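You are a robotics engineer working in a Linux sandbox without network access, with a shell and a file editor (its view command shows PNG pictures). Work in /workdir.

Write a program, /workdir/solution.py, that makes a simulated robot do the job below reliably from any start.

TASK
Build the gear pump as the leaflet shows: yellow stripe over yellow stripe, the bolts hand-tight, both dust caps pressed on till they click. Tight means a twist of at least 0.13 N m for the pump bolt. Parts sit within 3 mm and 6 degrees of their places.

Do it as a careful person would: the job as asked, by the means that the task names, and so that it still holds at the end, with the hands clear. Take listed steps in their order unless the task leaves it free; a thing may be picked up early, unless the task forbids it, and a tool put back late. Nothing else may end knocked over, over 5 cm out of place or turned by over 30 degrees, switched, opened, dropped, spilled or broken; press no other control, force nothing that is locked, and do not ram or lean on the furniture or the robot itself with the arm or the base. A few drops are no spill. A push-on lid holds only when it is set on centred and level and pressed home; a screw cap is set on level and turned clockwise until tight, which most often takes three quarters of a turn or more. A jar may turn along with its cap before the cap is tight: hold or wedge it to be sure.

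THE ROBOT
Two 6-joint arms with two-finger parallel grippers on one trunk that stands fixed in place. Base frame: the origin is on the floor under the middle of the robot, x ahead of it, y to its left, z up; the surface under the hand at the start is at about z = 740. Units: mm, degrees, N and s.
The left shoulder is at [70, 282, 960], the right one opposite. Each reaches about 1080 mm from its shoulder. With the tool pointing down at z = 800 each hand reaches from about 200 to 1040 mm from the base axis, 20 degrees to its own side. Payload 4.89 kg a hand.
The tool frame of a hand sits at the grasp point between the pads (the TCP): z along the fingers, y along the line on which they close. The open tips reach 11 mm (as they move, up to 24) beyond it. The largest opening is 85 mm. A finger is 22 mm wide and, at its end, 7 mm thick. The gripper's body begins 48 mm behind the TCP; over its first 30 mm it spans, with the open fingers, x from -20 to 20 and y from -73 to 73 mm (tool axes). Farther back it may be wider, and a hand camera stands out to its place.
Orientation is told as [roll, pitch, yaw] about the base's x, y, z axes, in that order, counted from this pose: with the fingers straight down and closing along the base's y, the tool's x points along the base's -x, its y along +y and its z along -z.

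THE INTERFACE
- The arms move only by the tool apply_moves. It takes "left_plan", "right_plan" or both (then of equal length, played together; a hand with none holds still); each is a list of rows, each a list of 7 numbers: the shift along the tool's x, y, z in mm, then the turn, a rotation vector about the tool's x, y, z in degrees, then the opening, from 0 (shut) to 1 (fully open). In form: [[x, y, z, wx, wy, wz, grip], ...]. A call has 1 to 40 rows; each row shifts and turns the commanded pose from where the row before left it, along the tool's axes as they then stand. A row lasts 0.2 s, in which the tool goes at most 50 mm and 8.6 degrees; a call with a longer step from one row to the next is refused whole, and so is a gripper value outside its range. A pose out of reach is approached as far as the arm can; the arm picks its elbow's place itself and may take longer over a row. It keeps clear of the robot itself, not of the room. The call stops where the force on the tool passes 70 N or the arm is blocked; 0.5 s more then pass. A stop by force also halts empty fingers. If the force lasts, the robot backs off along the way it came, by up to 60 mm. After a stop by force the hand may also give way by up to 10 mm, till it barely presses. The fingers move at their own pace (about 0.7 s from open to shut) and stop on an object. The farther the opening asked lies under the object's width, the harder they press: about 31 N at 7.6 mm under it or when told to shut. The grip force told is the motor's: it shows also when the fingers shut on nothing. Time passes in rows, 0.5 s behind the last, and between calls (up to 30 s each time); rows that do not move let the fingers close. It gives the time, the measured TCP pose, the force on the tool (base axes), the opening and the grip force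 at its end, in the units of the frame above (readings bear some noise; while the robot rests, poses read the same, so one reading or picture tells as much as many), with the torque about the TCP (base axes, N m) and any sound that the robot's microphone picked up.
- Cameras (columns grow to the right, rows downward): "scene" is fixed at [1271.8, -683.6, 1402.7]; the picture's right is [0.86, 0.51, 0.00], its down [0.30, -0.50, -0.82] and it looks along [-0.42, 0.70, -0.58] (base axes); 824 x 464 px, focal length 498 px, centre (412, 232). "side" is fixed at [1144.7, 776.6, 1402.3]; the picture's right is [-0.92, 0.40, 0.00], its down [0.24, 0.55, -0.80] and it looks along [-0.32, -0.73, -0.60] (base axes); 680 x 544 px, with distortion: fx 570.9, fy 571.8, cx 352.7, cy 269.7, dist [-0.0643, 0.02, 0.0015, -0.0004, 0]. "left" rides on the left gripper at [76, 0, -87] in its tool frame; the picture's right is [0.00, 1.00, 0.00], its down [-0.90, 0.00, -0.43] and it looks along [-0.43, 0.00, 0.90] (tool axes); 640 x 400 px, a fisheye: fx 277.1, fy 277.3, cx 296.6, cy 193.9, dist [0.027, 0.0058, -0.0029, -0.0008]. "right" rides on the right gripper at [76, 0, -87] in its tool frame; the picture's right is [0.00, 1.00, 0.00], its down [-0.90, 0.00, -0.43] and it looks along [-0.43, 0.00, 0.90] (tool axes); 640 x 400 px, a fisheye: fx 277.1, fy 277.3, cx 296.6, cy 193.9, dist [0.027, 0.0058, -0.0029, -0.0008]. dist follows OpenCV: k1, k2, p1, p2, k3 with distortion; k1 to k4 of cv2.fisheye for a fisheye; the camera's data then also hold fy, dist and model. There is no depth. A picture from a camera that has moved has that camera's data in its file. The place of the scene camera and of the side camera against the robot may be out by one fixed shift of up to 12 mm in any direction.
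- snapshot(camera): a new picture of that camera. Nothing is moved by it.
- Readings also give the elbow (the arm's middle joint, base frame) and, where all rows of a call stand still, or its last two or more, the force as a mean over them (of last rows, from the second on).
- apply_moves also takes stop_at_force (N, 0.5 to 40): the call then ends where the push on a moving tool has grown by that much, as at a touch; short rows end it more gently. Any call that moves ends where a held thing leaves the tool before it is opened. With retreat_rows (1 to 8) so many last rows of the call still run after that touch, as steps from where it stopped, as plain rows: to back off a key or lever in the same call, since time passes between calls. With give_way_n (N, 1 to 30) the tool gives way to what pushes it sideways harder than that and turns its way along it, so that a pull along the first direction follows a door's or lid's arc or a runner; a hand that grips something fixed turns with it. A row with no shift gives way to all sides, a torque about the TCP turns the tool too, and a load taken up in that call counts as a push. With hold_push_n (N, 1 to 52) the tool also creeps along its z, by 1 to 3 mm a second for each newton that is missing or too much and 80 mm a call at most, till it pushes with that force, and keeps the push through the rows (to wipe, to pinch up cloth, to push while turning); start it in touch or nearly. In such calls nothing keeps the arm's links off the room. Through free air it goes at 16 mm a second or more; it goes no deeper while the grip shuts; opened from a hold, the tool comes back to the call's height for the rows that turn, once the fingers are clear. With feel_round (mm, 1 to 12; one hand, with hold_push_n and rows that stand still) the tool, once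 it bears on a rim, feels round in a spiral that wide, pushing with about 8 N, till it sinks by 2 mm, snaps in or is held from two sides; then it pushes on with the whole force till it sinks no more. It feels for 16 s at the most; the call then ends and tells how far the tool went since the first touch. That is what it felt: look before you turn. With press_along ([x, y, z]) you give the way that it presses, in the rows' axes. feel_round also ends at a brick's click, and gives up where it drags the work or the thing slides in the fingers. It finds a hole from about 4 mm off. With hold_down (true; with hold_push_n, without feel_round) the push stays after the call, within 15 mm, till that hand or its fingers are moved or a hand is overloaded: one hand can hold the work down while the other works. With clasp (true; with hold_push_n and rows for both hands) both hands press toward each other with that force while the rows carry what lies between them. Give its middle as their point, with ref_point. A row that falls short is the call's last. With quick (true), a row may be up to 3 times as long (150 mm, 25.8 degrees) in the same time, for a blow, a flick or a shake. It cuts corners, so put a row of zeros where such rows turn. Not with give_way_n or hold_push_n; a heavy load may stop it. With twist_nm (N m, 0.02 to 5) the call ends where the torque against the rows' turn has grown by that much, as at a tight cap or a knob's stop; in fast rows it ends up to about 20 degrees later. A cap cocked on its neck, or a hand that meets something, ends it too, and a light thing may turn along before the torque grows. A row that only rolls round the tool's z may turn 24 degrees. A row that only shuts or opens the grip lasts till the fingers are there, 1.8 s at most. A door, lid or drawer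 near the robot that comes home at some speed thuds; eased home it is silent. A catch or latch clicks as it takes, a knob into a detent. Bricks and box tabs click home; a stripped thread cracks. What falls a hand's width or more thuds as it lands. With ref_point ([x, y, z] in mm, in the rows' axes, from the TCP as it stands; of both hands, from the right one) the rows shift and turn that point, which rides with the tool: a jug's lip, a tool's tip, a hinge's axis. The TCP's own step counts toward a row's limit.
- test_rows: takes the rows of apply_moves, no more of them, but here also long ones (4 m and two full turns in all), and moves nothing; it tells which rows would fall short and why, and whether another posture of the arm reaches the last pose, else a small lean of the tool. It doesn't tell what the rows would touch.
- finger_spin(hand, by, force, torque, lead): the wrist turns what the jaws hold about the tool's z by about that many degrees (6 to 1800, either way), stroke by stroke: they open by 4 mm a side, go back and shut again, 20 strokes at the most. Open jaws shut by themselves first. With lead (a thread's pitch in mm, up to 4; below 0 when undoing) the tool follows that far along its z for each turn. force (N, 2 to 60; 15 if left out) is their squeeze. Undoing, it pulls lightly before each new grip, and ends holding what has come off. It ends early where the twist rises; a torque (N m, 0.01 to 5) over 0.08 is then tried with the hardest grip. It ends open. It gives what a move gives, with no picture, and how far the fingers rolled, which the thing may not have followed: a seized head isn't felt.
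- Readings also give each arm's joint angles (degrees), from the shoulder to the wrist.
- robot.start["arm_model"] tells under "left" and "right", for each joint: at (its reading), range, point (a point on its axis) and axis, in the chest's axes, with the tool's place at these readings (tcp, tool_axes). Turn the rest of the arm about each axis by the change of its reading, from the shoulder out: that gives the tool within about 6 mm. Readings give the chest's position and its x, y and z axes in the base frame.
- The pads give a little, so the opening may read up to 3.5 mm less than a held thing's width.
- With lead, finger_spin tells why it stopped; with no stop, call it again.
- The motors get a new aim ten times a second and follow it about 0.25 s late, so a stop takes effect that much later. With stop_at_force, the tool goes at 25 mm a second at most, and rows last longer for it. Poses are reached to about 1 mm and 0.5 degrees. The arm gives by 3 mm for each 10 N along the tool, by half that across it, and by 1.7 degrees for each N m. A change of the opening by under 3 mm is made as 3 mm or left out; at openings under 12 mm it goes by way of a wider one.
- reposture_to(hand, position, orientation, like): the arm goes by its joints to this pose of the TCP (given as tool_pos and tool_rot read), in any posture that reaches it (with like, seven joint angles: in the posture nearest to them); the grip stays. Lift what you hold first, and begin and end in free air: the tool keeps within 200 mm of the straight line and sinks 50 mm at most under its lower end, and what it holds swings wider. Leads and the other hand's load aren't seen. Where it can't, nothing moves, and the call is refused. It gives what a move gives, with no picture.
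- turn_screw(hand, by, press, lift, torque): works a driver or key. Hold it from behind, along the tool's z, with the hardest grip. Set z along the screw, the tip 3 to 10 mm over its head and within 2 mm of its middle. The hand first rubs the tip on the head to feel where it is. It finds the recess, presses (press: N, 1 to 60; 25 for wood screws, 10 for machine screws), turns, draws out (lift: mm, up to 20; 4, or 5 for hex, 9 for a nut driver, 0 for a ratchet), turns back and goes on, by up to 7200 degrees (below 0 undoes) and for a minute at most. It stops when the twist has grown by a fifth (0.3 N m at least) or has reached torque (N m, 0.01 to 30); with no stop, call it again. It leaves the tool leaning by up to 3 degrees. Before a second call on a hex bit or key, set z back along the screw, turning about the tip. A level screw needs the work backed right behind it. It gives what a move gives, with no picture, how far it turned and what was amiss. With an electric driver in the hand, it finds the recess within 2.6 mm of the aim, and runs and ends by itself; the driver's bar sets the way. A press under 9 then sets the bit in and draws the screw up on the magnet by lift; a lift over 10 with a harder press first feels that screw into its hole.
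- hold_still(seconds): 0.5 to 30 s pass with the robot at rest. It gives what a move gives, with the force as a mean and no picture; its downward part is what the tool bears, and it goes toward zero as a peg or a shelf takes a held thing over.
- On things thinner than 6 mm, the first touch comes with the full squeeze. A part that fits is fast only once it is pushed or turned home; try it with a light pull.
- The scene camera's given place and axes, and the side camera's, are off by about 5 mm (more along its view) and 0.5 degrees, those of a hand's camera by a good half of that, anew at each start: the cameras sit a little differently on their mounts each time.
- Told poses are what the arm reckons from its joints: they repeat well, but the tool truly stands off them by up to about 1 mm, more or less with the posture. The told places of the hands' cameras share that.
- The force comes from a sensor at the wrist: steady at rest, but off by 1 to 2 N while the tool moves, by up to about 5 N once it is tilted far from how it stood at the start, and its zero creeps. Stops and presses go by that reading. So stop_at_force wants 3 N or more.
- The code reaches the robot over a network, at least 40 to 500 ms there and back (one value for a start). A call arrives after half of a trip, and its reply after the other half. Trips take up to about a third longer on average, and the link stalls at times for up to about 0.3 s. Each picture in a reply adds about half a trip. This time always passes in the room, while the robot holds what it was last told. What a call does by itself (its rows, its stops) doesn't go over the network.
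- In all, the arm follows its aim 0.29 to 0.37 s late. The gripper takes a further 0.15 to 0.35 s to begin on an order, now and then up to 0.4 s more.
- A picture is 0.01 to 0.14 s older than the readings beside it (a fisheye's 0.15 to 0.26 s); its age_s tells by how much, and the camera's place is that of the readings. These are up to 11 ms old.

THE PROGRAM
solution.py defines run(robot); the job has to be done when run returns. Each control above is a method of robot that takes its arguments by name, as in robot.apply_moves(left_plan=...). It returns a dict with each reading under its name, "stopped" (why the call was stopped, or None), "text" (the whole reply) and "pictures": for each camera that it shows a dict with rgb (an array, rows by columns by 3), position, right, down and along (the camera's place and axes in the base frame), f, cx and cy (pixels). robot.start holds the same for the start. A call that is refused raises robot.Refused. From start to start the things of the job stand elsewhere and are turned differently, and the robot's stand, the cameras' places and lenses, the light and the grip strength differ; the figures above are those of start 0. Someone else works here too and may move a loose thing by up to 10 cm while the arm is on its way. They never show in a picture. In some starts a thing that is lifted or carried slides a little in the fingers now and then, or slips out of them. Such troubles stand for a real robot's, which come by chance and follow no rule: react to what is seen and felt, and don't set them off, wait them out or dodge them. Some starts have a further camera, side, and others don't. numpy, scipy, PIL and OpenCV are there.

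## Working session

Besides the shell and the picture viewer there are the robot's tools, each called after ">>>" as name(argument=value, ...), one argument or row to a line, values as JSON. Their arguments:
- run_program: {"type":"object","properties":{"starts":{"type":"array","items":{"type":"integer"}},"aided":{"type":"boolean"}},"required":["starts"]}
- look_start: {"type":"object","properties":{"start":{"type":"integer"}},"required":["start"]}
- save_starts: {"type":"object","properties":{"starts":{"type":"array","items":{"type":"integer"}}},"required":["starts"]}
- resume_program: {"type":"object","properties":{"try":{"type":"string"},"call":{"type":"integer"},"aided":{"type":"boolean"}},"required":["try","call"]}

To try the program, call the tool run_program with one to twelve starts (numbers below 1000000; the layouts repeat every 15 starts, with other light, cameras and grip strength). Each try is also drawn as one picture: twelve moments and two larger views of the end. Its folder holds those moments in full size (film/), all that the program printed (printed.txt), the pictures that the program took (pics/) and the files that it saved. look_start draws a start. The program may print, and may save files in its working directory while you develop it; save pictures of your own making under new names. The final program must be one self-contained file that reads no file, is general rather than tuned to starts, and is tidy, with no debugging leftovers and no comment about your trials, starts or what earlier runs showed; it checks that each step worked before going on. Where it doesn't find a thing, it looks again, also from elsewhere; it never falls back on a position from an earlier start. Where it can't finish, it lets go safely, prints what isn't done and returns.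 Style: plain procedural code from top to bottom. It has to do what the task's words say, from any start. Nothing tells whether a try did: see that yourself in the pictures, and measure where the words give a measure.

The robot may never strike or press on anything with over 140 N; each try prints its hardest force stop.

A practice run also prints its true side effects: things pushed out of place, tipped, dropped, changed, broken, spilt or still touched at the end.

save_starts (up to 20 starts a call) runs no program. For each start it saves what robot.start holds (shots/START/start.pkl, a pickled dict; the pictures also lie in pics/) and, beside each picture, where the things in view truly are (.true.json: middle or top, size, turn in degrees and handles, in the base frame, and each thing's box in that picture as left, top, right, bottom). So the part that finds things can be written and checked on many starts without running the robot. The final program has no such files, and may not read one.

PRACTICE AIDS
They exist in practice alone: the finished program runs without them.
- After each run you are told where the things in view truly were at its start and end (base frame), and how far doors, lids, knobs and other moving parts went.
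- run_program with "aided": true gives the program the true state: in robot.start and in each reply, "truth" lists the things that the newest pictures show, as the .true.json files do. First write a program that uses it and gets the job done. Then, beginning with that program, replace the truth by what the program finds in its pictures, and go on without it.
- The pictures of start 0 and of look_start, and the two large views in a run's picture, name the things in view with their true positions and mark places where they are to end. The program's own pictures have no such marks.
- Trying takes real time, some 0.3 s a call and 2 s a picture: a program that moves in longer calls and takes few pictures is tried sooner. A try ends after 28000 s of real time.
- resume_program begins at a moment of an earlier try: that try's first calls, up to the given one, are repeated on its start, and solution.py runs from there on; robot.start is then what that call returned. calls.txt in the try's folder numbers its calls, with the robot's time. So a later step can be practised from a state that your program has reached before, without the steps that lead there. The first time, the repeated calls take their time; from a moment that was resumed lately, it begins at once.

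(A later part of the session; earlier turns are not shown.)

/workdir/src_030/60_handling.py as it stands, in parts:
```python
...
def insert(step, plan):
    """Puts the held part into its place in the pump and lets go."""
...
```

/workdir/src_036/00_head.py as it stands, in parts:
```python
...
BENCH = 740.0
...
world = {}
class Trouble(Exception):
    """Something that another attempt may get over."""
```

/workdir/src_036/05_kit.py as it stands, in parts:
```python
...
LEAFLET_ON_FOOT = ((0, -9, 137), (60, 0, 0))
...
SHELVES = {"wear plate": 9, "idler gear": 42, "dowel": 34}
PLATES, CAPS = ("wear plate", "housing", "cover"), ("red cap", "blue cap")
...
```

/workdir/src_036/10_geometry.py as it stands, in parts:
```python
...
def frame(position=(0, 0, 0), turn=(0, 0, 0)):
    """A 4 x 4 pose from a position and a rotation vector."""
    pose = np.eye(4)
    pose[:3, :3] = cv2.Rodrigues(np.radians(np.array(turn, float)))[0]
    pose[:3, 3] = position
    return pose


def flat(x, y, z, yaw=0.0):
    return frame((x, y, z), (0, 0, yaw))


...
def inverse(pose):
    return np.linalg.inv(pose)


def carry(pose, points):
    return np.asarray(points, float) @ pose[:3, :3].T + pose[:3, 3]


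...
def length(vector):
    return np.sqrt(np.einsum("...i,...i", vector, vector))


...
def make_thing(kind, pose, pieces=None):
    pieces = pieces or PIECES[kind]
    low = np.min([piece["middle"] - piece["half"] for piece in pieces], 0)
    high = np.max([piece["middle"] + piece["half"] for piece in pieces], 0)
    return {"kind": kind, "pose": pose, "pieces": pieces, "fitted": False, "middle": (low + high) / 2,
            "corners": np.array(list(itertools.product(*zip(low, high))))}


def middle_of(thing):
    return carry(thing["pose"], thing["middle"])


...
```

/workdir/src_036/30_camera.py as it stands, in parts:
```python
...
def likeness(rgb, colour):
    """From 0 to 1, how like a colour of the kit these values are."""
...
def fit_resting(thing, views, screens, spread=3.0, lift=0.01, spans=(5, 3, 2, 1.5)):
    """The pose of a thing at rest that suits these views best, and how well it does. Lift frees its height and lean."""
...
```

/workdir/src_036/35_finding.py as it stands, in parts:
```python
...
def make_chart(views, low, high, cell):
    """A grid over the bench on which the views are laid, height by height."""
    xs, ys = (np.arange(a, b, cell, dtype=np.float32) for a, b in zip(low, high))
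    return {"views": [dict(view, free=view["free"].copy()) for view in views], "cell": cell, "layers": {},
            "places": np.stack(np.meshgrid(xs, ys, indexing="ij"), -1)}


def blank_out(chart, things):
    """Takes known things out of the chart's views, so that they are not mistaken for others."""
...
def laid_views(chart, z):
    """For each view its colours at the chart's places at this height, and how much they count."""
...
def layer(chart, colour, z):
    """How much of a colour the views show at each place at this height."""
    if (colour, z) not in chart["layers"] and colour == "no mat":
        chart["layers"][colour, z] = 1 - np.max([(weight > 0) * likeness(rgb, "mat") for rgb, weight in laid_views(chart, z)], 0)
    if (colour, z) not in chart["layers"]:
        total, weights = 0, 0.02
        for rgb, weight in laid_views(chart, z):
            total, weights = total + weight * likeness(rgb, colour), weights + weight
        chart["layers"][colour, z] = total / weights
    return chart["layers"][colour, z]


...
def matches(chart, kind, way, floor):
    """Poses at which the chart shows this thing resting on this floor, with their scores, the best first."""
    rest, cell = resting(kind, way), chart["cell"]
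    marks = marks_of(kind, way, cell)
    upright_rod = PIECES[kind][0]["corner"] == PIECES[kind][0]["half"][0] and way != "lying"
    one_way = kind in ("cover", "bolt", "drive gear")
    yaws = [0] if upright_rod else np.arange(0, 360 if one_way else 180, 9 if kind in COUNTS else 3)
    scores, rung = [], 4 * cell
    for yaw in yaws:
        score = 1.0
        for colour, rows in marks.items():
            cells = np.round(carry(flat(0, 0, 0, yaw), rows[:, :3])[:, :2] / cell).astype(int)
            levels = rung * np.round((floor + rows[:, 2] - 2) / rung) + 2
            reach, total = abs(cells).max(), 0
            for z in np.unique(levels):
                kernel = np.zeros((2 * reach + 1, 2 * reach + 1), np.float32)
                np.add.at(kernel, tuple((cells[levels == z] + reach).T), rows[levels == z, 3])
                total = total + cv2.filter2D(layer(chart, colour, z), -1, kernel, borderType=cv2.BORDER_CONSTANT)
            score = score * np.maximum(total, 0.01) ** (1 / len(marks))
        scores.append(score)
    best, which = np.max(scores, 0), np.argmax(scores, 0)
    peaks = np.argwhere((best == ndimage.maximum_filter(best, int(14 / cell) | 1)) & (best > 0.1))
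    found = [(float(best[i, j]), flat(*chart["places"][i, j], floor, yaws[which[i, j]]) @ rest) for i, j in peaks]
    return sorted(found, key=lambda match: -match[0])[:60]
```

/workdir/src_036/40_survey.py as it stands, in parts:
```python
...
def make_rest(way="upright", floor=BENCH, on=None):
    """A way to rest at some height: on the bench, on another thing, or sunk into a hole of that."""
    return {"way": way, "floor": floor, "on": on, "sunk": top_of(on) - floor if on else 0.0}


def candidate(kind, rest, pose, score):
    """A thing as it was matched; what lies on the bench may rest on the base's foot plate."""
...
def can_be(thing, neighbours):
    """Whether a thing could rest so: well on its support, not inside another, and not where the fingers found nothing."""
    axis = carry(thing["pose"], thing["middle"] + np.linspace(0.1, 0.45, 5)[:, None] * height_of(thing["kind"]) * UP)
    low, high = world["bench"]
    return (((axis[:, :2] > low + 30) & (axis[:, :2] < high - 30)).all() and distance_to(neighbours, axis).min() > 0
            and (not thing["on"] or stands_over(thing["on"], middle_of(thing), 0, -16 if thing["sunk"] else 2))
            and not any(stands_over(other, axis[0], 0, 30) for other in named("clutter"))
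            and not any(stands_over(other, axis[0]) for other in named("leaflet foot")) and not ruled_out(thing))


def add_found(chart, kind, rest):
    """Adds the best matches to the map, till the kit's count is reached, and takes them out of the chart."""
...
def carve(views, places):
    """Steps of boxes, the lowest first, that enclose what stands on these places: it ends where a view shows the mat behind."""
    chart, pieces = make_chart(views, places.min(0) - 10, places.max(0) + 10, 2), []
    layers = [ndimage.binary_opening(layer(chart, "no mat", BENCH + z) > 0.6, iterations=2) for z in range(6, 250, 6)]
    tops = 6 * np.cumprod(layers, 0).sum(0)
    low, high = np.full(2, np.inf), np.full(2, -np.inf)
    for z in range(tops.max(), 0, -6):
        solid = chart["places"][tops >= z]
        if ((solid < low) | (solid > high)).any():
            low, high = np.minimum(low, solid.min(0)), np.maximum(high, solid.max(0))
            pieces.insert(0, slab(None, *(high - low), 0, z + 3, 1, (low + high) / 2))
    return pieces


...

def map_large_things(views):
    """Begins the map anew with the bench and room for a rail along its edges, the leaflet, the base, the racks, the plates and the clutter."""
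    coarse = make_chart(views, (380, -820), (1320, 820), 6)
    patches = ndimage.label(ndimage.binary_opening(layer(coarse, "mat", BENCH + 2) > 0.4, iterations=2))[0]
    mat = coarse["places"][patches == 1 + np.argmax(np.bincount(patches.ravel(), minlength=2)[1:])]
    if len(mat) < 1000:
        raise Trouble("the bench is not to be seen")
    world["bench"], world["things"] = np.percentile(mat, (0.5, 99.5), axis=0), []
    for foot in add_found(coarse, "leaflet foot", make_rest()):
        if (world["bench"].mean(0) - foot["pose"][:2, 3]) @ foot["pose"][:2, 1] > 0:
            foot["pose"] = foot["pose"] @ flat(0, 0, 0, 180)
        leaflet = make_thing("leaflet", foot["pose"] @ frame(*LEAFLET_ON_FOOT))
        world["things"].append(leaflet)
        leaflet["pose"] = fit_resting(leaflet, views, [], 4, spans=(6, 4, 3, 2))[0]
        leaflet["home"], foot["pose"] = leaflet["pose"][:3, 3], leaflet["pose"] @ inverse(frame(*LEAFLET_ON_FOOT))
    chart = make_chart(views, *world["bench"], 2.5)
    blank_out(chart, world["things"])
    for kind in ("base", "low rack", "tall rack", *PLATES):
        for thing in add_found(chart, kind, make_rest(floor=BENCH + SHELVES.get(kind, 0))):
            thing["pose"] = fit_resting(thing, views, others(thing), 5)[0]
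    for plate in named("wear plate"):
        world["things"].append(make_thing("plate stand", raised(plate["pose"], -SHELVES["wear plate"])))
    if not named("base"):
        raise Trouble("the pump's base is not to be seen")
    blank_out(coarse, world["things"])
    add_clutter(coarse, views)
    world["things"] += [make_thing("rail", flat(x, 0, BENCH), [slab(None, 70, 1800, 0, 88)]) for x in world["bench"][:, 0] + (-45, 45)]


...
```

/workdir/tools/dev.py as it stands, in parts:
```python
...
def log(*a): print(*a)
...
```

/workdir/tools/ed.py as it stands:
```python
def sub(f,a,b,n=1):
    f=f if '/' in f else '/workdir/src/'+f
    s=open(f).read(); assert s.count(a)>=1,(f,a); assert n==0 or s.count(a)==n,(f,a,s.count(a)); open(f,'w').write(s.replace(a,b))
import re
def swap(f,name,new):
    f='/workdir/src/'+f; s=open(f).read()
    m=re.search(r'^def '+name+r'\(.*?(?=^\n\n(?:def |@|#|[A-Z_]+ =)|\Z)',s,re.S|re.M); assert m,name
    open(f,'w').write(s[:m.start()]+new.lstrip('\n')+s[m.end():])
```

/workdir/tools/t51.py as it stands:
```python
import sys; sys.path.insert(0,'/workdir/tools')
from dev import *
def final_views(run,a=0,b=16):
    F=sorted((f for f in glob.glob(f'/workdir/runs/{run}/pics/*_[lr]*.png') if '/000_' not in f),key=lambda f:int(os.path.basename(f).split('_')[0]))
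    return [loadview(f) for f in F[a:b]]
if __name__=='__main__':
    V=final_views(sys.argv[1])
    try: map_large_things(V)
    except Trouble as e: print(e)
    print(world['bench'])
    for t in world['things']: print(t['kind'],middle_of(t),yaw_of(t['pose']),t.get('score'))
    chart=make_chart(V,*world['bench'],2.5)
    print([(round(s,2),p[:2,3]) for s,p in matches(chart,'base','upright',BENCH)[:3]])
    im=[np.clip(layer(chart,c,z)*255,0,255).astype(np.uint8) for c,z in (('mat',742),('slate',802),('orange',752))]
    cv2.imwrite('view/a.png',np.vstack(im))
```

```bash
cd /workdir && python - <<'E'
import sys; sys.path.insert(0,'/workdir/tools')
from ed import *
swap('35_finding.py','layer','''
def covered(chart, z):
    """From 0 to 1, how sure it is at each place at this height that no view shows the mat behind it."""
    return 1 - np.max([(weight > 0) * likeness(rgb, "mat") for rgb, weight in laid_views(chart, z)], 0)


def layer(chart, colour, z):
    """How much of a colour the views show at each place at this height."""
    if colour == "no mat":
        return ndimage.grey_opening(covered(chart, z), int(130 / chart["cell"]))
    total, weights = 0, 0.02
    for rgb, weight in laid_views(chart, z):
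        total, weights = total + weight * likeness(rgb, colour), weights + weight
    return total / weights
''')
sub('35_finding.py','''                total = total + cv2.filter2D(layer(chart, colour, z), -1, kernel, borderType=cv2.BORDER_CONSTANT)
''','''                if (colour, z) not in chart["layers"]:
                    chart["layers"][colour, z] = layer(chart, colour, z)
                total = total + cv2.filter2D(chart["layers"][colour, z], -1, kernel, borderType=cv2.BORDER_CONSTANT)
''')
sub('40_survey.py','layer(chart, "no mat", BENCH + z) > 0.6','covered(chart, BENCH + z) > 0.6')
E
grep -n 'layer(' src/*.py | cut -c1-140; cat > tools/t52.py <<'E'
"""margins of the large things' matches in the first survey"""
import sys; sys.path.insert(0,'/workdir/tools')
from t51 import *
for run in [os.path.basename(d) for a in sys.argv[1:] for d in sorted(glob.glob('/workdir/runs/'+a+'*'))]:
    V=final_views(run); map_large_things(V); T=list(world['things']); out=[]
    for kind in ('leaflet foot','base','low rack','tall rack',*PLATES):
        mine=[t for t in T if t['kind']==kind]; i=[t['kind'] for t in T].index(kind) if mine else len(T); world['things']=T[:i]
        if kind=='leaflet foot': chart=make_chart(V,(380,-820),(1320,820),6)
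        if kind=='base': chart=make_chart(V,*world['bench'],2.5)
        blank_out(chart,world['things']); rest=make_rest(floor=BENCH+SHELVES.get(kind,0))
        M=[candidate(kind,rest,p,s) for s,p in matches(chart,kind,'upright',rest['floor'])]; M=[m for m in M if can_be(m,world['things'])]
        if not M: out.append(kind[:4]+' NONE'); continue
        F=[m for m in M if length((middle_of(m)-middle_of(M[0]))[:2])>(170 if kind=='leaflet foot' else 70)]
        out.append('%s %.2f/%.2f'%(kind[:4],M[0]['score'],F[0]['score'] if F else 0))
    print(run[4:].ljust(9),middle_of(T[0])[:2].round(),' '.join(out),'clutter',sum(t['kind']=='clutter' for t in T),flush=True)
E
(python tools/t52.py 036 035_start10 035_start9[0-4] > /tmp/a.txt 2>&1 &); timeout 560 python tools/t52.py 034 035_start9[5-9]; sleep 20; cat /tmp/a.txt
```

```text
src/35_finding.py:41:def layer(chart, colour, z):
src/35_finding.py:115:                    chart["layers"][colour, z] = layer(chart, colour, z)
src/40_survey.py:91:    unknown = seen & (layer(chart, "mat", BENCH + 2) < 0.35) & (distance_to(world["things"], places) > 20)
src/40_survey.py:102:    patches = ndimage.label(ndimage.binary_opening(layer(coarse, "mat", BENCH + 2) > 0.4, iterations=2))[0]
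start75   [534.  18.] leaf 0.58/0.00 base 0.44/0.00 low  0.57/0.27 tall 0.50/0.32 wear 0.70/0.14 hous 0.41/0.25 cove 0.31/0.00 clutter 2
start76   [545. -18.] leaf 0.54/0.00 base 0.51/0.00 low  0.61/0.28 tall 0.48/0.33 wear 0.71/0.14 hous 0.70/0.23 cove 0.38/0.12 clutter 2
start77   [1134.    7.] leaf 0.56/0.23 base 0.51/0.00 low  0.70/0.27 tall 0.54/0.35 wear 0.55/0.00 hous 0.65/0.15 cove 0.42/0.00 clutter 2
start78   [477. 129.] leaf 0.58/0.00 base 0.44/0.00 low  0.61/0.28 tall 0.49/0.32 wear 0.62/0.11 hous 0.58/0.22 cove 0.40/0.11 clutter 2
start79   [1217.   77.] leaf 0.57/0.00 base 0.54/0.11 low  0.67/0.27 tall 0.51/0.32 wear 0.61/0.00 hous 0.67/0.15 cove 0.39/0.00 clutter 3
start80   [1160.   96.] leaf 0.53/0.00 base 0.55/0.00 low  0.70/0.28 tall 0.60/0.39 wear 0.72/0.13 hous 0.75/0.16 cove 0.30/0.00 clutter 1
start81   [542.  31.] leaf 0.63/0.46 base 0.44/0.00 low  0.58/0.31 tall 0.55/0.36 wear 0.69/0.12 hous 0.60/0.25 cove 0.33/0.11 clutter 2
start82   [ 528. -121.] leaf 0.53/0.00 base 0.50/0.00 low  0.62/0.29 tall 0.51/0.35 wear 0.69/0.11 hous 0.62/0.20 cove 0.29/0.00 clutter 2
start83   [533. -87.] leaf 0.58/0.00 base 0.51/0.00 low  0.64/0.29 tall 0.50/0.35 wear 0.73/0.12 hous 0.61/0.21 cove 0.40/0.00 clutter 2
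start84   [527.  92.] leaf 0.54/0.00 base 0.35/0.00 low  0.52/0.26 tall 0.50/0.32 wear 0.66/0.10 hous 0.50/0.17 cove 0.21/0.12 clutter 2
start85   [1146.  184.] leaf 0.54/0.20 base 0.53/0.00 low  0.67/0.27 tall 0.56/0.37 wear 0.69/0.12 hous 0.60/0.14 cove 0.48/0.00 clutter 1
start88   [1083.  182.] leaf 0.53/0.00 base 0.42/0.00 low  0.69/0.31 tall 0.53/0.36 wear 0.70/0.10 hous 0.57/0.14 cove 0.33/0.00 clutter 1
start95   [1218.  101.] leaf 0.59/0.17 base 0.54/0.00 low  0.70/0.26 tall 0.58/0.38 wear 0.69/0.12 hous 0.68/0.14 cove 0.30/0.00 clutter 2
start96   [548.  28.] leaf 0.60/0.00 base 0.58/0.11 low  0.63/0.30 tall 0.54/0.38 wear 0.56/0.13 hous 0.62/0.22 cove 0.46/0.10 clutter 2
start97   [ 532. -122.] leaf 0.57/0.00 base 0.54/0.00 low  0.64/0.27 tall 0.49/0.35 wear 0.71/0.11 hous 0.63/0.19 cove 0.46/0.00 clutter 2
start98   [536. -86.] leaf 0.57/0.00 base 0.41/0.00 low  0.60/0.28 tall 0.45/0.33 wear 0.66/0.10 hous 0.50/0.21 cove 0.46/0.00 clutter 2
start99   [539.  79.] leaf 0.56/0.00 base 0.53/0.10 low  0.63/0.28 tall 0.52/0.33 wear 0.70/0.12 hous 0.62/0.18 cove 0.39/0.11 clutter 2
start105  [540.  24.] leaf 0.55/0.00 base 0.47/0.00 low  0.62/0.28 tall 0.52/0.34 wear 0.67/0.12 hous 0.63/0.24 cove 0.39/0.12 clutter 2
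start106  [545. -18.] leaf 0.56/0.00 base 0.59/0.11 low  0.62/0.30 tall 0.53/0.34 wear 0.64/0.14 hous 0.68/0.24 cove 0.34/0.00 clutter 2
start107  [1139.    5.] leaf 0.53/0.26 base 0.43/0.00 low  0.66/0.27 tall 0.53/0.35 wear 0.67/0.00 hous 0.62/0.18 cove 0.40/0.00 clutter 2
start108  [536. 126.] leaf 0.58/0.00 base 0.51/0.00 low  0.63/0.28 tall 0.53/0.34 wear 0.64/0.13 hous 0.63/0.21 cove 0.37/0.11 clutter 2
start109  [1159.   71.] leaf 0.51/0.00 base 0.55/0.11 low  0.63/0.25 tall 0.53/0.32 wear 0.52/0.00 hous 0.59/0.15 cove 0.45/0.00 clutter 2
start110  [1159.   97.] leaf 0.50/0.20 base 0.49/0.00 low  0.57/0.27 tall 0.56/0.35 wear 0.64/0.12 hous 0.53/0.14 cove 0.28/0.00 clutter 1
start112  [ 476. -110.] leaf 0.55/0.00 base 0.45/0.00 low  0.63/0.28 tall 0.50/0.36 wear 0.65/0.11 hous 0.58/0.22 cove 0.30/0.00 clutter 2
start113  [530. -85.] leaf 0.57/0.00 base 0.49/0.00 low  0.61/0.27 tall 0.49/0.34 wear 0.75/0.00 hous 0.56/0.20 cove 0.37/0.00 clutter 2
start114  [535.  82.] leaf 0.54/0.00 base 0.53/0.10 low  0.62/0.28 tall 0.48/0.30 wear 0.59/0.11 hous 0.53/0.17 cove 0.39/0.12 clutter 2
start115  [1145.  184.] leaf 0.56/0.17 base 0.56/0.10 low  0.71/0.27 tall 0.58/0.38 wear 0.75/0.13 hous 0.78/0.17 cove 0.50/0.00 clutter 1
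start116  [535.   2.] leaf 0.54/0.00 base 0.48/0.00 low  0.64/0.28 tall 0.50/0.32 wear 0.71/0.11 hous 0.65/0.26 cove 0.26/0.11 clutter 2
start118  [1090.  190.] leaf 0.52/0.17 base 0.49/0.00 low  0.72/0.28 tall 0.56/0.37 wear 0.64/0.00 hous 0.69/0.16 cove 0.44/0.00 clutter 1
start100  [1145.  185.] leaf 0.58/0.18 base 0.47/0.00 low  0.64/0.29 tall 0.53/0.36 wear 0.74/0.12 hous 0.71/0.15 cove 0.51/0.00 clutter 1
start101  [534.   4.] leaf 0.54/0.00 base 0.50/0.00 low  0.58/0.28 tall 0.50/0.31 wear 0.68/0.13 hous 0.54/0.25 cove 0.20/0.00 clutter 2
start103  [1107.  301.] leaf 0.49/0.39 base 0.45/0.00 low  0.53/0.18 tall 0.19/0.18 wear 0.74/0.12 hous 0.49/0.16 cove 0.32/0.00 clutter 2
start90   [540.  18.] leaf 0.49/0.00 base 0.47/0.00 low  0.62/0.26 tall 0.48/0.32 wear 0.59/0.13 hous 0.58/0.19 cove 0.28/0.00 clutter 2
start92   [1135.    7.] leaf 0.52/0.25 base 0.45/0.00 low  0.67/0.25 tall 0.47/0.32 wear 0.55/0.00 hous 0.67/0.15 cove 0.43/0.00 clutter 2
start93   [535. 126.] leaf 0.54/0.00 base 0.50/0.00 low  0.66/0.27 tall 0.53/0.35 wear 0.65/0.11 hous 0.58/0.26 cove 0.25/0.12 clutter 2
```

```bash
cd /workdir && cat > /tmp/r.py <<'E'
import sys; sys.path.insert(0,'/workdir/tools')
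from t51 import *
rows=[]
for run in ('036_start110','034_start79','035_start103','036_start112','034_start81'):
    V=final_views(run); c=make_chart(V,(380,-820),(1320,820),6)
    ims=[covered(c,746),layer(c,'no mat',746),layer(c,'mat',746)]
    rows.append(np.hstack([cv2.resize(np.clip(i*255,0,255).astype(np.uint8),None,fx=1.5,fy=1.5,interpolation=cv2.INTER_NEAREST) for i in ims]))
cv2.imwrite('view/a.png',np.vstack(rows))
E
python /tmp/r.py
```

```text
(no output)
```

View /workdir/view/a.png

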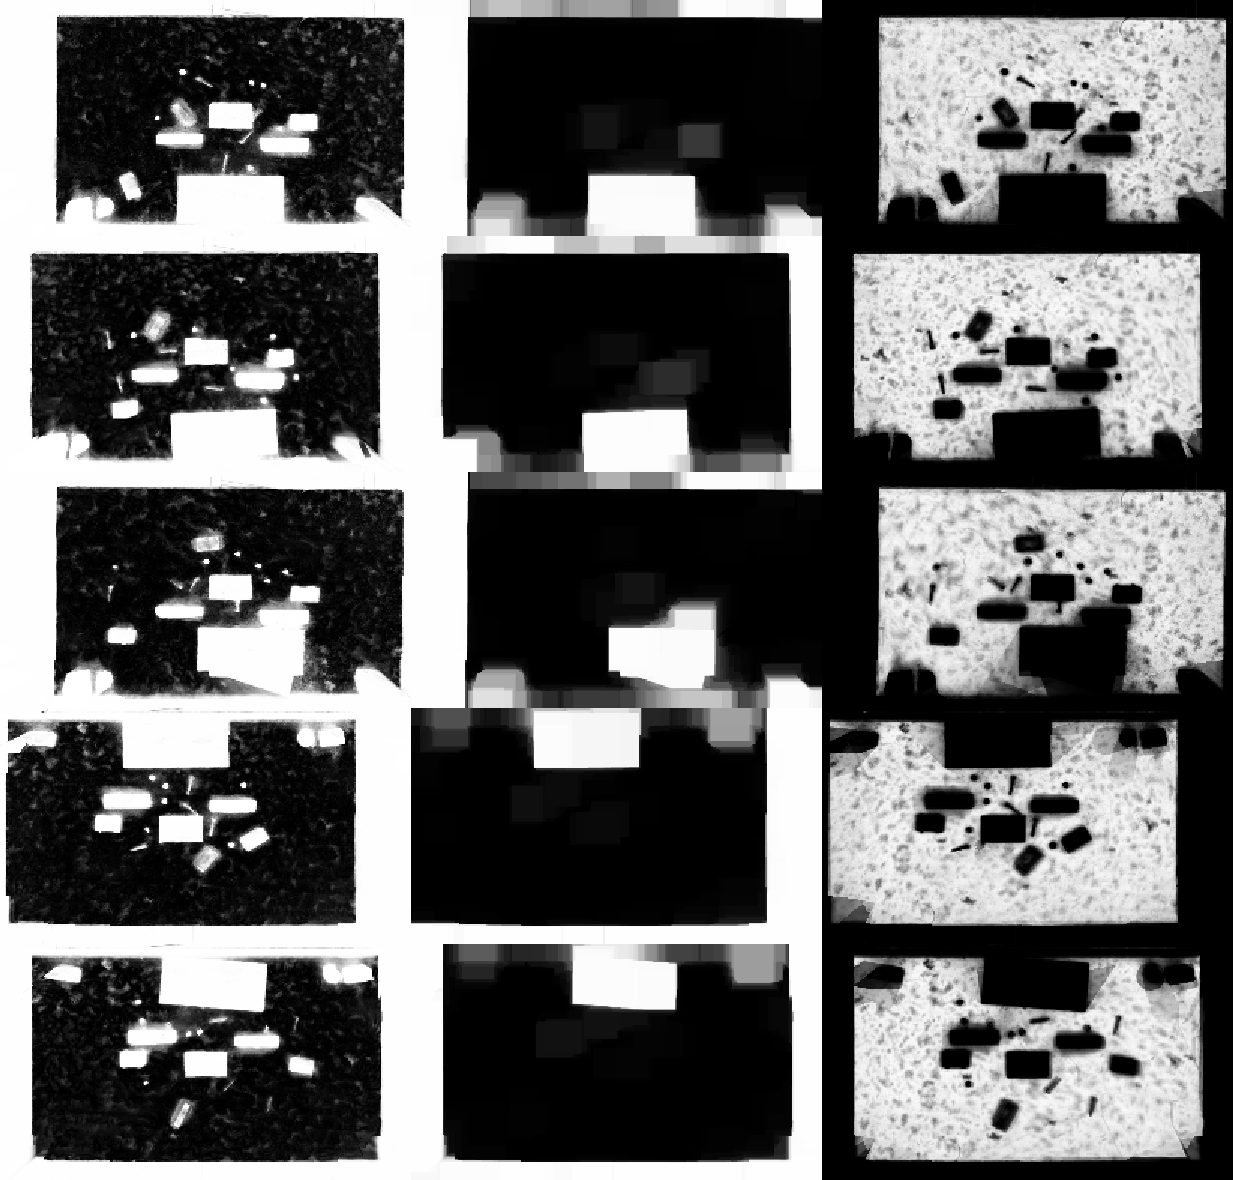

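```bash
cd /workdir && cp src_036/35_finding.py src/35_finding.py && cp src_036/40_survey.py src/40_survey.py && python - <<'E'
import sys; sys.path.insert(0,'/workdir/tools')
from ed import *
sub('40_survey.py','''    for foot in add_found(coarse, "leaflet foot", make_rest()):
        if (world["bench"].mean(0) - foot["pose"][:2, 3]) @ foot["pose"][:2, 1] > 0:
            foot["pose"] = foot["pose"] @ flat(0, 0, 0, 180)
        leaflet = make_thing("leaflet", foot["pose"] @ frame(*LEAFLET_ON_FOOT))
        world["things"].append(leaflet)
        leaflet["pose"] = fit_resting(leaflet, views, [], 4, spans=(6, 4, 3, 2))[0]
        leaflet["home"], foot["pose"] = leaflet["pose"][:3, 3], leaflet["pose"] @ inverse(frame(*LEAFLET_ON_FOOT))
''','''    add_leaflet(coarse, views)
''')
sub('40_survey.py','''def map_large_things(views):''','''def add_leaflet(chart, views):
    """The leaflet's foot hides the mat all over its size, and the leaflet faces the bench's middle."""
    grid, feet = [(x, y, 0) for x in range(-190, 191, 20) for y in range(-80, 81, 20)], []
    for score, pose in matches(chart, "leaflet foot", "upright", BENCH):
        hidden = layer(dict(chart, places=carry(pose, grid)[None, :, :2], layers={}), "no mat", BENCH + 6).mean()
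        if (world["bench"].mean(0) - pose[:2, 3]) @ pose[:2, 1] > 0:
            pose = pose @ flat(0, 0, 0, 180)
        feet.append(candidate("leaflet foot", make_rest(), pose, score * hidden ** 4))
    foot = max((foot for foot in feet if can_be(foot, [])), key=lambda foot: foot["score"], default=None)
    if not foot:
        raise Trouble("the leaflet is not to be seen")
    leaflet = make_thing("leaflet", foot["pose"] @ frame(*LEAFLET_ON_FOOT))
    leaflet["pose"], share = fit_resting(leaflet, views, [], 4, spans=(6, 4, 3, 2))
    log("leaflet", share, [(middle_of(one)[:2].round(), round(one["score"], 2)) for one in sorted(feet, key=lambda one: -one["score"]) if can_be(one, [])][:3])  # DEV
    leaflet["home"], foot["pose"] = leaflet["pose"][:3, 3], leaflet["pose"] @ inverse(frame(*LEAFLET_ON_FOOT))
    world["things"] += [foot, leaflet]


def map_large_things(views):''')
E
cat > tools/t52.py <<'E'
"""margins of the leaflet's match in the first survey"""
import sys; sys.path.insert(0,'/workdir/tools')
from t51 import *
import dev
dev.log=lambda a,share,L: print(run[4:].ljust(9),int(run[9:])%15,'share %.2f'%share,' '.join('%d,%d:%.2f'%(*p,s) for p,s in L),flush=True)
for run in [os.path.basename(d) for a in sys.argv[1:] for d in sorted(glob.glob('/workdir/runs/'+a+'*'))]:
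    V=final_views(run); coarse=make_chart(V,(380,-820),(1320,820),6)
    patches = ndimage.label(ndimage.binary_opening(layer(coarse, "mat", BENCH + 2) > 0.4, iterations=2))[0]
    mat = coarse["places"][patches == 1 + np.argmax(np.bincount(patches.ravel(), minlength=2)[1:])]
    world["bench"], world["things"] = np.percentile(mat, (0.5, 99.5), axis=0), []
    add_leaflet(coarse,V)
E
(python tools/t52.py 036 035 031 > /tmp/a.txt 2>&1 &); timeout 560 python tools/t52.py 034 033 030 > /tmp/b.txt; sleep 15; cat /tmp/a.txt /tmp/b.txt | sort -k2,2n | awk '{printf "%s %s %s %s %s | ", $1,$2,$4,$5,$6; if (NR%2==0) print ""}'
```

```text
start105 0 0.57 536,26:0.51 500,38:0.34 | start30 0 0.69 542,26:0.52 500,32:0.34 | 
start45 0 0.51 542,20:0.52 506,26:0.34 | start60 0 0.58 536,20:0.49 476,20:0.48 | 
start75 0 0.59 536,20:0.52 476,20:0.50 | start90 0 0.59 542,26:0.45 542,-4:0.38 | 
start106 1 0.56 542,-16:0.51 506,-10:0.34 | start31 1 0.65 536,-16:0.53 476,-16:0.50 | 
start61 1 0.61 536,-16:0.51 506,-10:0.34 | start76 1 0.65 542,-16:0.49 500,-28:0.33 | 
start107 2 0.57 1142,2:0.47 1178,20:0.32 | start32 2 0.56 1142,2:0.48 1172,14:0.35 | 
start47 2 0.63 1142,8:0.47 1178,20:0.33 | start62 2 0.54 1136,8:0.44 1172,20:0.31 | 
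start77 2 0.57 1136,2:0.52 1166,14:0.37 | start92 2 0.55 1142,8:0.47 1172,14:0.34 | 
start108 3 0.68 536,128:0.53 506,134:0.36 | start33 3 0.58 536,122:0.53 506,128:0.36 | 
start48 3 0.60 530,128:0.50 476,128:0.48 | start63 3 0.57 530,128:0.52 506,134:0.36 | 
start78 3 0.57 530,128:0.53 476,128:0.52 | start93 3 0.60 530,128:0.50 506,134:0.35 | 
start109 4 0.61 1160,74:0.46 1196,68:0.35 | start49 4 0.63 1160,74:0.48 1196,68:0.36 | 
start64 4 0.76 1160,74:0.48 1196,68:0.36 | start79 4 0.24 1220,74:0.52 1160,74:0.50 | 
start94 4 0.61 1154,74:0.47 1196,68:0.35 | start110 5 0.62 1166,98:0.44 1196,92:0.35 | 
start35 5 0.26 1220,98:0.52 1166,98:0.47 | start50 5 0.26 1220,98:0.54 1166,98:0.49 | 
start65 5 0.62 1166,98:0.47 1196,92:0.35 | start80 5 0.77 1160,98:0.47 1196,92:0.36 | 
start95 5 0.25 1220,104:0.54 1160,104:0.48 | start36 6 0.50 542,32:0.48 506,44:0.32 | 
start66 6 0.45 536,26:0.55 506,38:0.37 | start81 6 0.46 536,32:0.58 476,32:0.47 | 
start96 6 0.52 542,32:0.57 512,44:0.37 | start112 7 0.61 524,-118:0.51 476,-118:0.51 | 
start52 7 0.48 530,-124:0.51 494,-136:0.36 | start67 7 0.62 530,-118:0.48 494,-136:0.36 | 
start82 7 0.50 524,-118:0.49 488,-130:0.36 | start97 7 0.57 530,-124:0.52 500,-118:0.38 | 
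start113 8 0.63 530,-88:0.53 476,-82:0.51 | start38 8 0.50 530,-82:0.51 506,-70:0.36 | 
start53 8 0.55 530,-88:0.51 500,-106:0.33 | start68 8 0.52 530,-82:0.51 506,-70:0.35 | 
start83 8 0.50 530,-88:0.52 506,-76:0.36 | start98 8 0.55 530,-88:0.51 506,-76:0.37 | 
start114 9 0.53 536,80:0.50 500,74:0.37 | start39 9 0.52 536,80:0.50 500,68:0.36 | 
start54 9 0.56 536,86:0.53 500,74:0.37 | start69 9 0.60 536,80:0.52 500,74:0.37 | 
start84 9 0.49 530,92:0.48 476,92:0.48 | start99 9 0.64 536,80:0.51 506,92:0.34 | 
start100 10 0.59 1148,182:0.54 1190,170:0.35 | start115 10 0.81 1148,182:0.51 1190,170:0.34 | 
start40 10 0.52 1148,182:0.48 1190,176:0.35 | start55 10 0.53 1148,182:0.52 1190,170:0.36 | 
start70 10 0.56 1148,182:0.50 1184,176:0.35 | start85 10 0.66 1148,182:0.51 1190,170:0.35 | 
start101 11 0.49 530,2:0.49 494,-10:0.36 | start116 11 0.65 530,2:0.48 494,-10:0.36 | 
start41 11 0.60 536,2:0.47 500,-10:0.34 | start57 12 0.70 554,-46:0.60 518,-28:0.28 | 
start103 13 0.50 1100,176:0.41 1112,296:0.37 | start118 13 0.53 1094,182:0.48 1118,296:0.40 | 
start43 13 0.61 1088,182:0.48 1118,176:0.43 | start58 13 0.63 1088,182:0.47 1118,296:0.39 | 
start73 13 0.51 1094,182:0.49 1118,170:0.46 | start88 13 0.60 1094,182:0.49 1118,296:0.39 | 
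start44 14 0.53 536,14:0.52 500,2:0.35 | start59 14 0.63 530,20:0.36 494,32:0.27 | 
```

```bash
cd /workdir && awk '{print $1,$2,$4}' runs/036_start112/calls.txt | awk '$3=="finger_spin"{printf "%s@%s ",$1,$2}'; echo; ls runs/036_start112/pics/*_[lr]*.png | xargs -n1 basename | sort -n | tail -42 | tr '\n' ' '; head -c 600 runs/036_start112/calls.txt; sed -n 560,575p runs/036_start112/calls.txt
```

```text
447@965.2 451@1012.3 455@1043.8 492@1164.8 496@1211.2 500@1242.7 552@1404.9 556@1439.9 560@1475.2 577@1535.9 594@1596.4 598@1630.8 615@1692.7 632@1754.1 649@1815.2 666@1876.4 683@1938.0 700@1998.8 704@2033.5 708@2068.4 725@2128.9 729@2163.3 733@2197.4 750@2259.8 754@2294.4 771@2356.0 788@2417.0 805@2481.1 822@2543.1 839@2603.6 856@2664.0 873@2739.7 890@2801.9 907@2862.3 924@2923.0 941@2984.3 945@3019.0 962@3080.9 979@3142.5 996@3203.4 1013@3265.2 1030@3326.9 
479_right.png 483_right.png 516_right.png 521_right.png 524_right.png 528_right.png 532_right.png 564_right.png 567_right.png 570_right.png 574_right.png 583_right.png 587_right.png 591_right.png 595_right.png 627_right.png 644_right.png 667_right.png 684_right.png 702_right.png 719_right.png 737_right.png 754_right.png 780_right.png 806_right.png 828_right.png 845_right.png 863_right.png 880_right.png 898_right.png 915_right.png 933_right.png 950_right.png 968_right.png 985_right.png 1002_right.png 1024_right.png 1041_right.png 1059_right.png 1076_right.png 1094_right.png 1111_right.png 1 3.7 s apply_moves
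2 4.8 s hold_still
3 4.8 s snapshot
4 7.4 s apply_moves
5 8.5 s hold_still
6 8.5 s snapshot
7 12.5 s apply_moves
8 13.6 s hold_still
9 13.6 s snapshot
10 16.2 s apply_moves
11 17.3 s hold_still
12 17.3 s snapshot
13 20.7 s apply_moves
14 21.7 s hold_still
15 21.8 s snapshot
16 25.9 s apply_moves
17 27.0 s hold_still
18 27.1 s snapshot
19 30.0 s apply_moves
20 31.1 s hold_still
21 31.1 s snapshot
22 34.1 s apply_moves
23 35.1 s hold_still
24 35.2 s snapshot
25 41.0 s apply_moves
26 43.5 s apply_moves
27 44.6 s hold_still
28 44.6 s snapshot
29 47.2 s apply_moves
30 48.2 s hol560 1475.2 s finger_spin
561 1476.1 s apply_moves
562 1478.6 s apply_moves
563 1480.5 s apply_moves
564 1483.3 s apply_moves
565 1485.1 s apply_moves
566 1488.5 s apply_moves
567 1490.4 s apply_moves
568 1491.4 s hold_still
569 1491.5 s snapshot
570 1495.3 s apply_moves
571 1497.9 s apply_moves
572 1499.7 s apply_moves
573 1501.0 s apply_moves
574 1502.0 s apply_moves
575 1502.9 s apply_moves
```

```bash
cd /workdir && python - <<'E'
import sys; sys.path.insert(0,'/workdir/tools')
from ed import *
swap('40_survey.py','add_leaflet','''
def add_leaflet(chart, views):
    """The leaflet's foot hides the mat all over its size, and the leaflet faces the bench's middle."""
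    grid, feet = [(x, y, 0) for x in range(-190, 191, 20) for y in range(-80, 81, 20)], []
    for score, pose in matches(chart, "leaflet foot", "upright", BENCH):
        hidden = layer(dict(chart, places=carry(pose, grid)[None, :, :2], layers={}), "no mat", BENCH + 6).mean()
        pose = pose @ flat(0, 0, 0, 180 * ((world["bench"].mean(0) - pose[:2, 3]) @ pose[:2, 1] > 0))
        feet.append(candidate("leaflet foot", make_rest(), pose, score * hidden ** 4))
    feet = sorted((foot for foot in feet if can_be(foot, [])), key=lambda foot: -foot["score"])[:4]
    fits = [fit_resting(make_thing("leaflet", foot["pose"] @ frame(*LEAFLET_ON_FOOT)), views, [], 4, spans=(6, 4, 3, 2)) for foot in feet]
    if not fits:
        raise Trouble("the leaflet is not to be seen")
    log("leaflet", [(pose[:2, 3].round(), round(foot["score"], 2), round(share, 2)) for foot, (pose, share) in zip(feet, fits)])  # DEV
    pose = fits[np.argmax([foot["score"] * share for foot, (_, share) in zip(feet, fits)])][0]
    world["things"] += [make_thing("leaflet foot", pose @ inverse(frame(*LEAFLET_ON_FOOT))), dict(make_thing("leaflet", pose), home=pose[:3, 3])]
''')
sub('40_survey.py','make_chart(views, (380, -820), (1320, 820), 6)','make_chart(views, (320, -820), (1380, 820), 6)')
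sub('/workdir/tools/t52.py','(380,-820),(1320,820)','(320,-820),(1380,820)')
sub('/workdir/tools/t52.py',"""lambda a,share,L: print(run[4:].ljust(9),int(run[9:])%15,'share %.2f'%share,' '.join('%d,%d:%.2f'%(*p,s) for p,s in L),flush=True)""",
"""lambda a,L: (lambda L:print(run[9:],int(run[9:])%15,' '.join('%d,%d:%.2f'%(*p,s*h) for p,s,h in [L[0]]+[x for x in L if length(x[0]-L[0][0])>12][:1]),flush=True))(sorted(L,key=lambda x:-x[1]*x[2]))""")
E
(python tools/t52.py 036 035 031 > /tmp/a.txt 2>&1; python tools/t52.py 034 033 030 > /tmp/b.txt 2>&1; touch /tmp/done52) > /dev/null 2>&1 &
python - <<'E'
import cv2,numpy as np
N=[532,564,567,570,574,583,587,591,595,627,644,1111]
ims=[]
for n in N:
    im=cv2.imread('/workdir/runs/036_start112/pics/%d_right.png'%n)[40:340,130:470]
    im=cv2.resize(im,(400,353),interpolation=cv2.INTER_CUBIC); cv2.putText(im,str(n),(3,15),0,0.5,(255,255,255)); ims.append(im)
cv2.imwrite('/workdir/view/a.png',np.vstack([np.hstack(ims[i:i+4]) for i in range(0,12,4)]))
E
```

```text
(no output)
```

View /workdir/view/a.png

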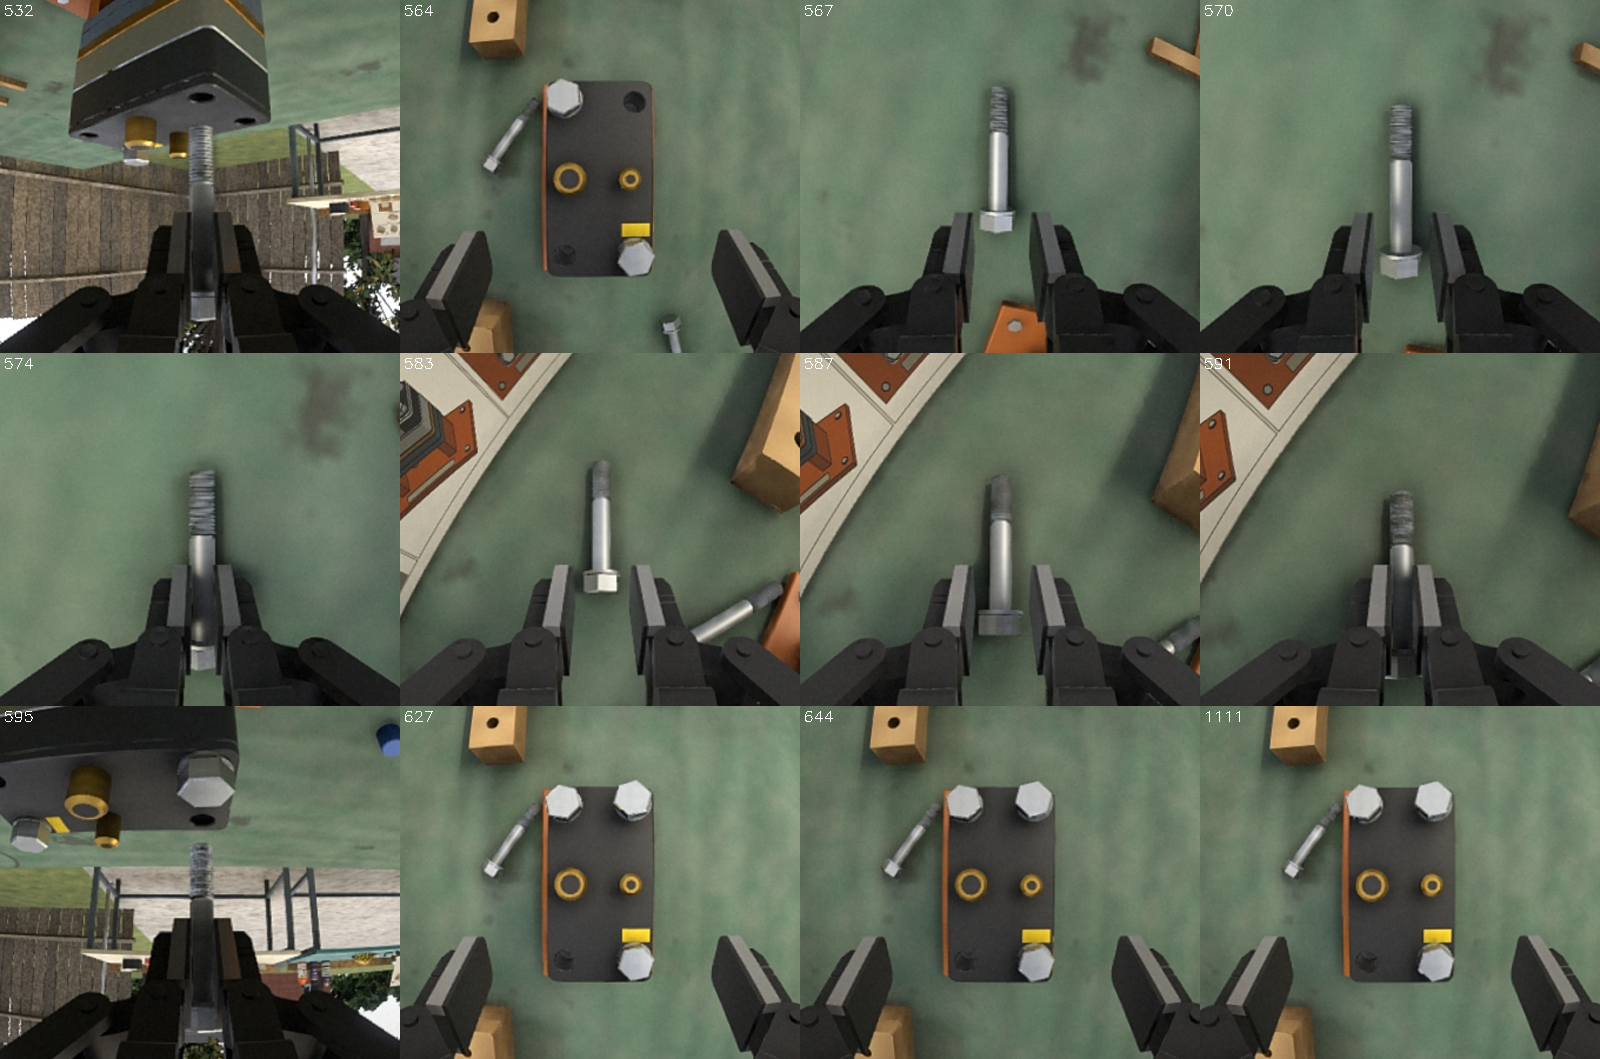

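```bash
cd /workdir && sed -n 528,556p runs/036_start112/calls.txt | awk '{printf "%s:%s:%s ",$1,$2,substr($4,1,5)}'; echo; grep -h -A14 "STEP 11" runs/034_start82/log.txt | cut -c1-200 | head -3; grep -h -E "spin|touch|cover \[" runs/034_start82/log.txt | tail -28 | cut -c1-260; cat /tmp/a.txt | wc -l
```

```text
528:1305.2:snaps 529:1308.3:apply 530:1309.3:hold_ 531:1309.4:snaps 532:1312.1:apply 533:1313.6:apply 534:1314.6:hold_ 535:1314.7:snaps 536:1316.7:apply 537:1322.0:apply 538:1323.0:hold_ 539:1323.1:snaps 540:1324.5:apply 541:1325.4:apply 542:1330.5:apply 543:1331.8:apply 544:1334.5:apply 545:1338.1:apply 546:1340.7:apply 547:1342.5:apply 548:1343.9:apply 549:1344.8:apply 550:1345.7:apply 551:1347.6:apply 552:1404.9:finge 553:1405.8:apply 554:1408.0:apply 555:1408.9:apply 556:1439.9:finge 
 382    767 STEP 11 bolt cpu 75
 382    767   plan bolt [687.86 -64.47 747.78] lying fetch right tilt 15 cost 4.9 lying [695.  -12.  744.6]
 385    775       guess bolt lying 740.0 [689.  -65.  747.8] 168 ev 0.68 share 0.66
 467   1064    spin tilt 0.0 [15.93 58.49 38.95 97.44 90.    1.25]
 471   1110    spin [-0.44 -0.37 -1.38] 29.9 [-0.09, 0.07, 0.01] {'stopped': None, 't': 1110.3, 'fingers rolled': 600.0, 'strokes': 5}
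 475   1157    spin [-0.44 -0.87 -0.68] 29.2 [-0.07, 0.1, 0.01] {'stopped': None, 't': 1157.4, 'fingers rolled': 600.0, 'strokes': 5}
 479   1162    !! finger_spin stopped: the twist at the wrist rose to the torque asked for heard: None 
 479   1198    spin [-0.24 -0.57 -0.58] 29.2 [0.02, 0.14, 0.01] {'stopped': 'the twist at the wrist rose to the torque asked for', 't': 1198.1, 'fingers rolled': 272.0, 'strokes': 5}
 483   1208    touch right over -6.7
 488   1217    cover [-0.53  0.23 -0.15] [ 0.    0.03 -0.36] share 0.78
 510   1263    touch right over -0.6
 512   1266    spin tilt 0.0 [15.24 67.9  20.42 88.32 90.    0.59]
 516   1313    spin [-0.43 -0.11  0.32] 25.8 [-0.09, 0.13, 0.02] {'stopped': None, 't': 1312.6, 'fingers rolled': 600.0, 'strokes': 5}
 520   1360    spin [ 0.27 -0.41 -1.08] 25.8 [-0.06, 0.09, 0.03] {'stopped': None, 't': 1359.6, 'fingers rolled': 600.0, 'strokes': 5}
 524   1409    spin [-0.13 -0.01 -1.38] 26.5 [-0.08, 0.15, 0.0] {'stopped': None, 't': 1409.3, 'fingers rolled': 600.0, 'strokes': 5}
 528   1487    spin [-0.53  0.09  1.02] 28.6 [0.0, 0.14, 0.04] {'stopped': None, 't': 1486.9, 'fingers rolled': 484.0, 'strokes': 9}
 532   1572    spin [-0.03 -0.01 -1.18] 28.6 [-0.09, 0.2, 0.02] {'stopped': None, 't': 1572.4, 'fingers rolled': 483.0, 'strokes': 9}
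 536   1576    !! finger_spin stopped: the twist at the wrist rose to the torque asked for heard: None 
 536   1602    spin [-0.53 -0.41  0.52] 28.6 [-0.1, 0.19, 0.02] {'stopped': 'the twist at the wrist rose to the torque asked for', 't': 1602.4, 'fingers rolled': 136.0, 'strokes': 4}
 540   1614    touch right over -6.5
 545   1623    cover [-0.71  0.16 -0.16] [ 0.01  0.04 -0.48] share 0.72
 567   1672    touch right over -0.6
 569   1676    spin tilt 0.0 [ 10.31  52.25  50.84 103.09  90.    -4.23]
 573   1721    spin [ 0.31 -0.4  -1.28] 29.6 [-0.06, 0.09, 0.02] {'stopped': None, 't': 1721.0, 'fingers rolled': 600.0, 'strokes': 5}
 577   1768    spin [ 0.11 -0.3  -1.88] 29.6 [-0.09, 0.11, 0.01] {'stopped': None, 't': 1767.5, 'fingers rolled': 600.0, 'strokes': 5}
 581   1772    !! finger_spin stopped: the twist at the wrist rose to the torque asked for heard: None 
 581   1810    spin [ 0.21 -0.1  -1.68] 29.6 [-0.08, 0.13, 0.02] {'stopped': 'the twist at the wrist rose to the torque asked for', 't': 1809.8, 'fingers rolled': 282.0, 'strokes': 5}
 585   1820    touch right over -6.5
 590   1829    cover [-0.61  0.31 -0.12] [-0.    0.04 -0.52] share 0.85
 612   1876    touch right over -0.3
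 639   1942    touch right over -0.3
12
```

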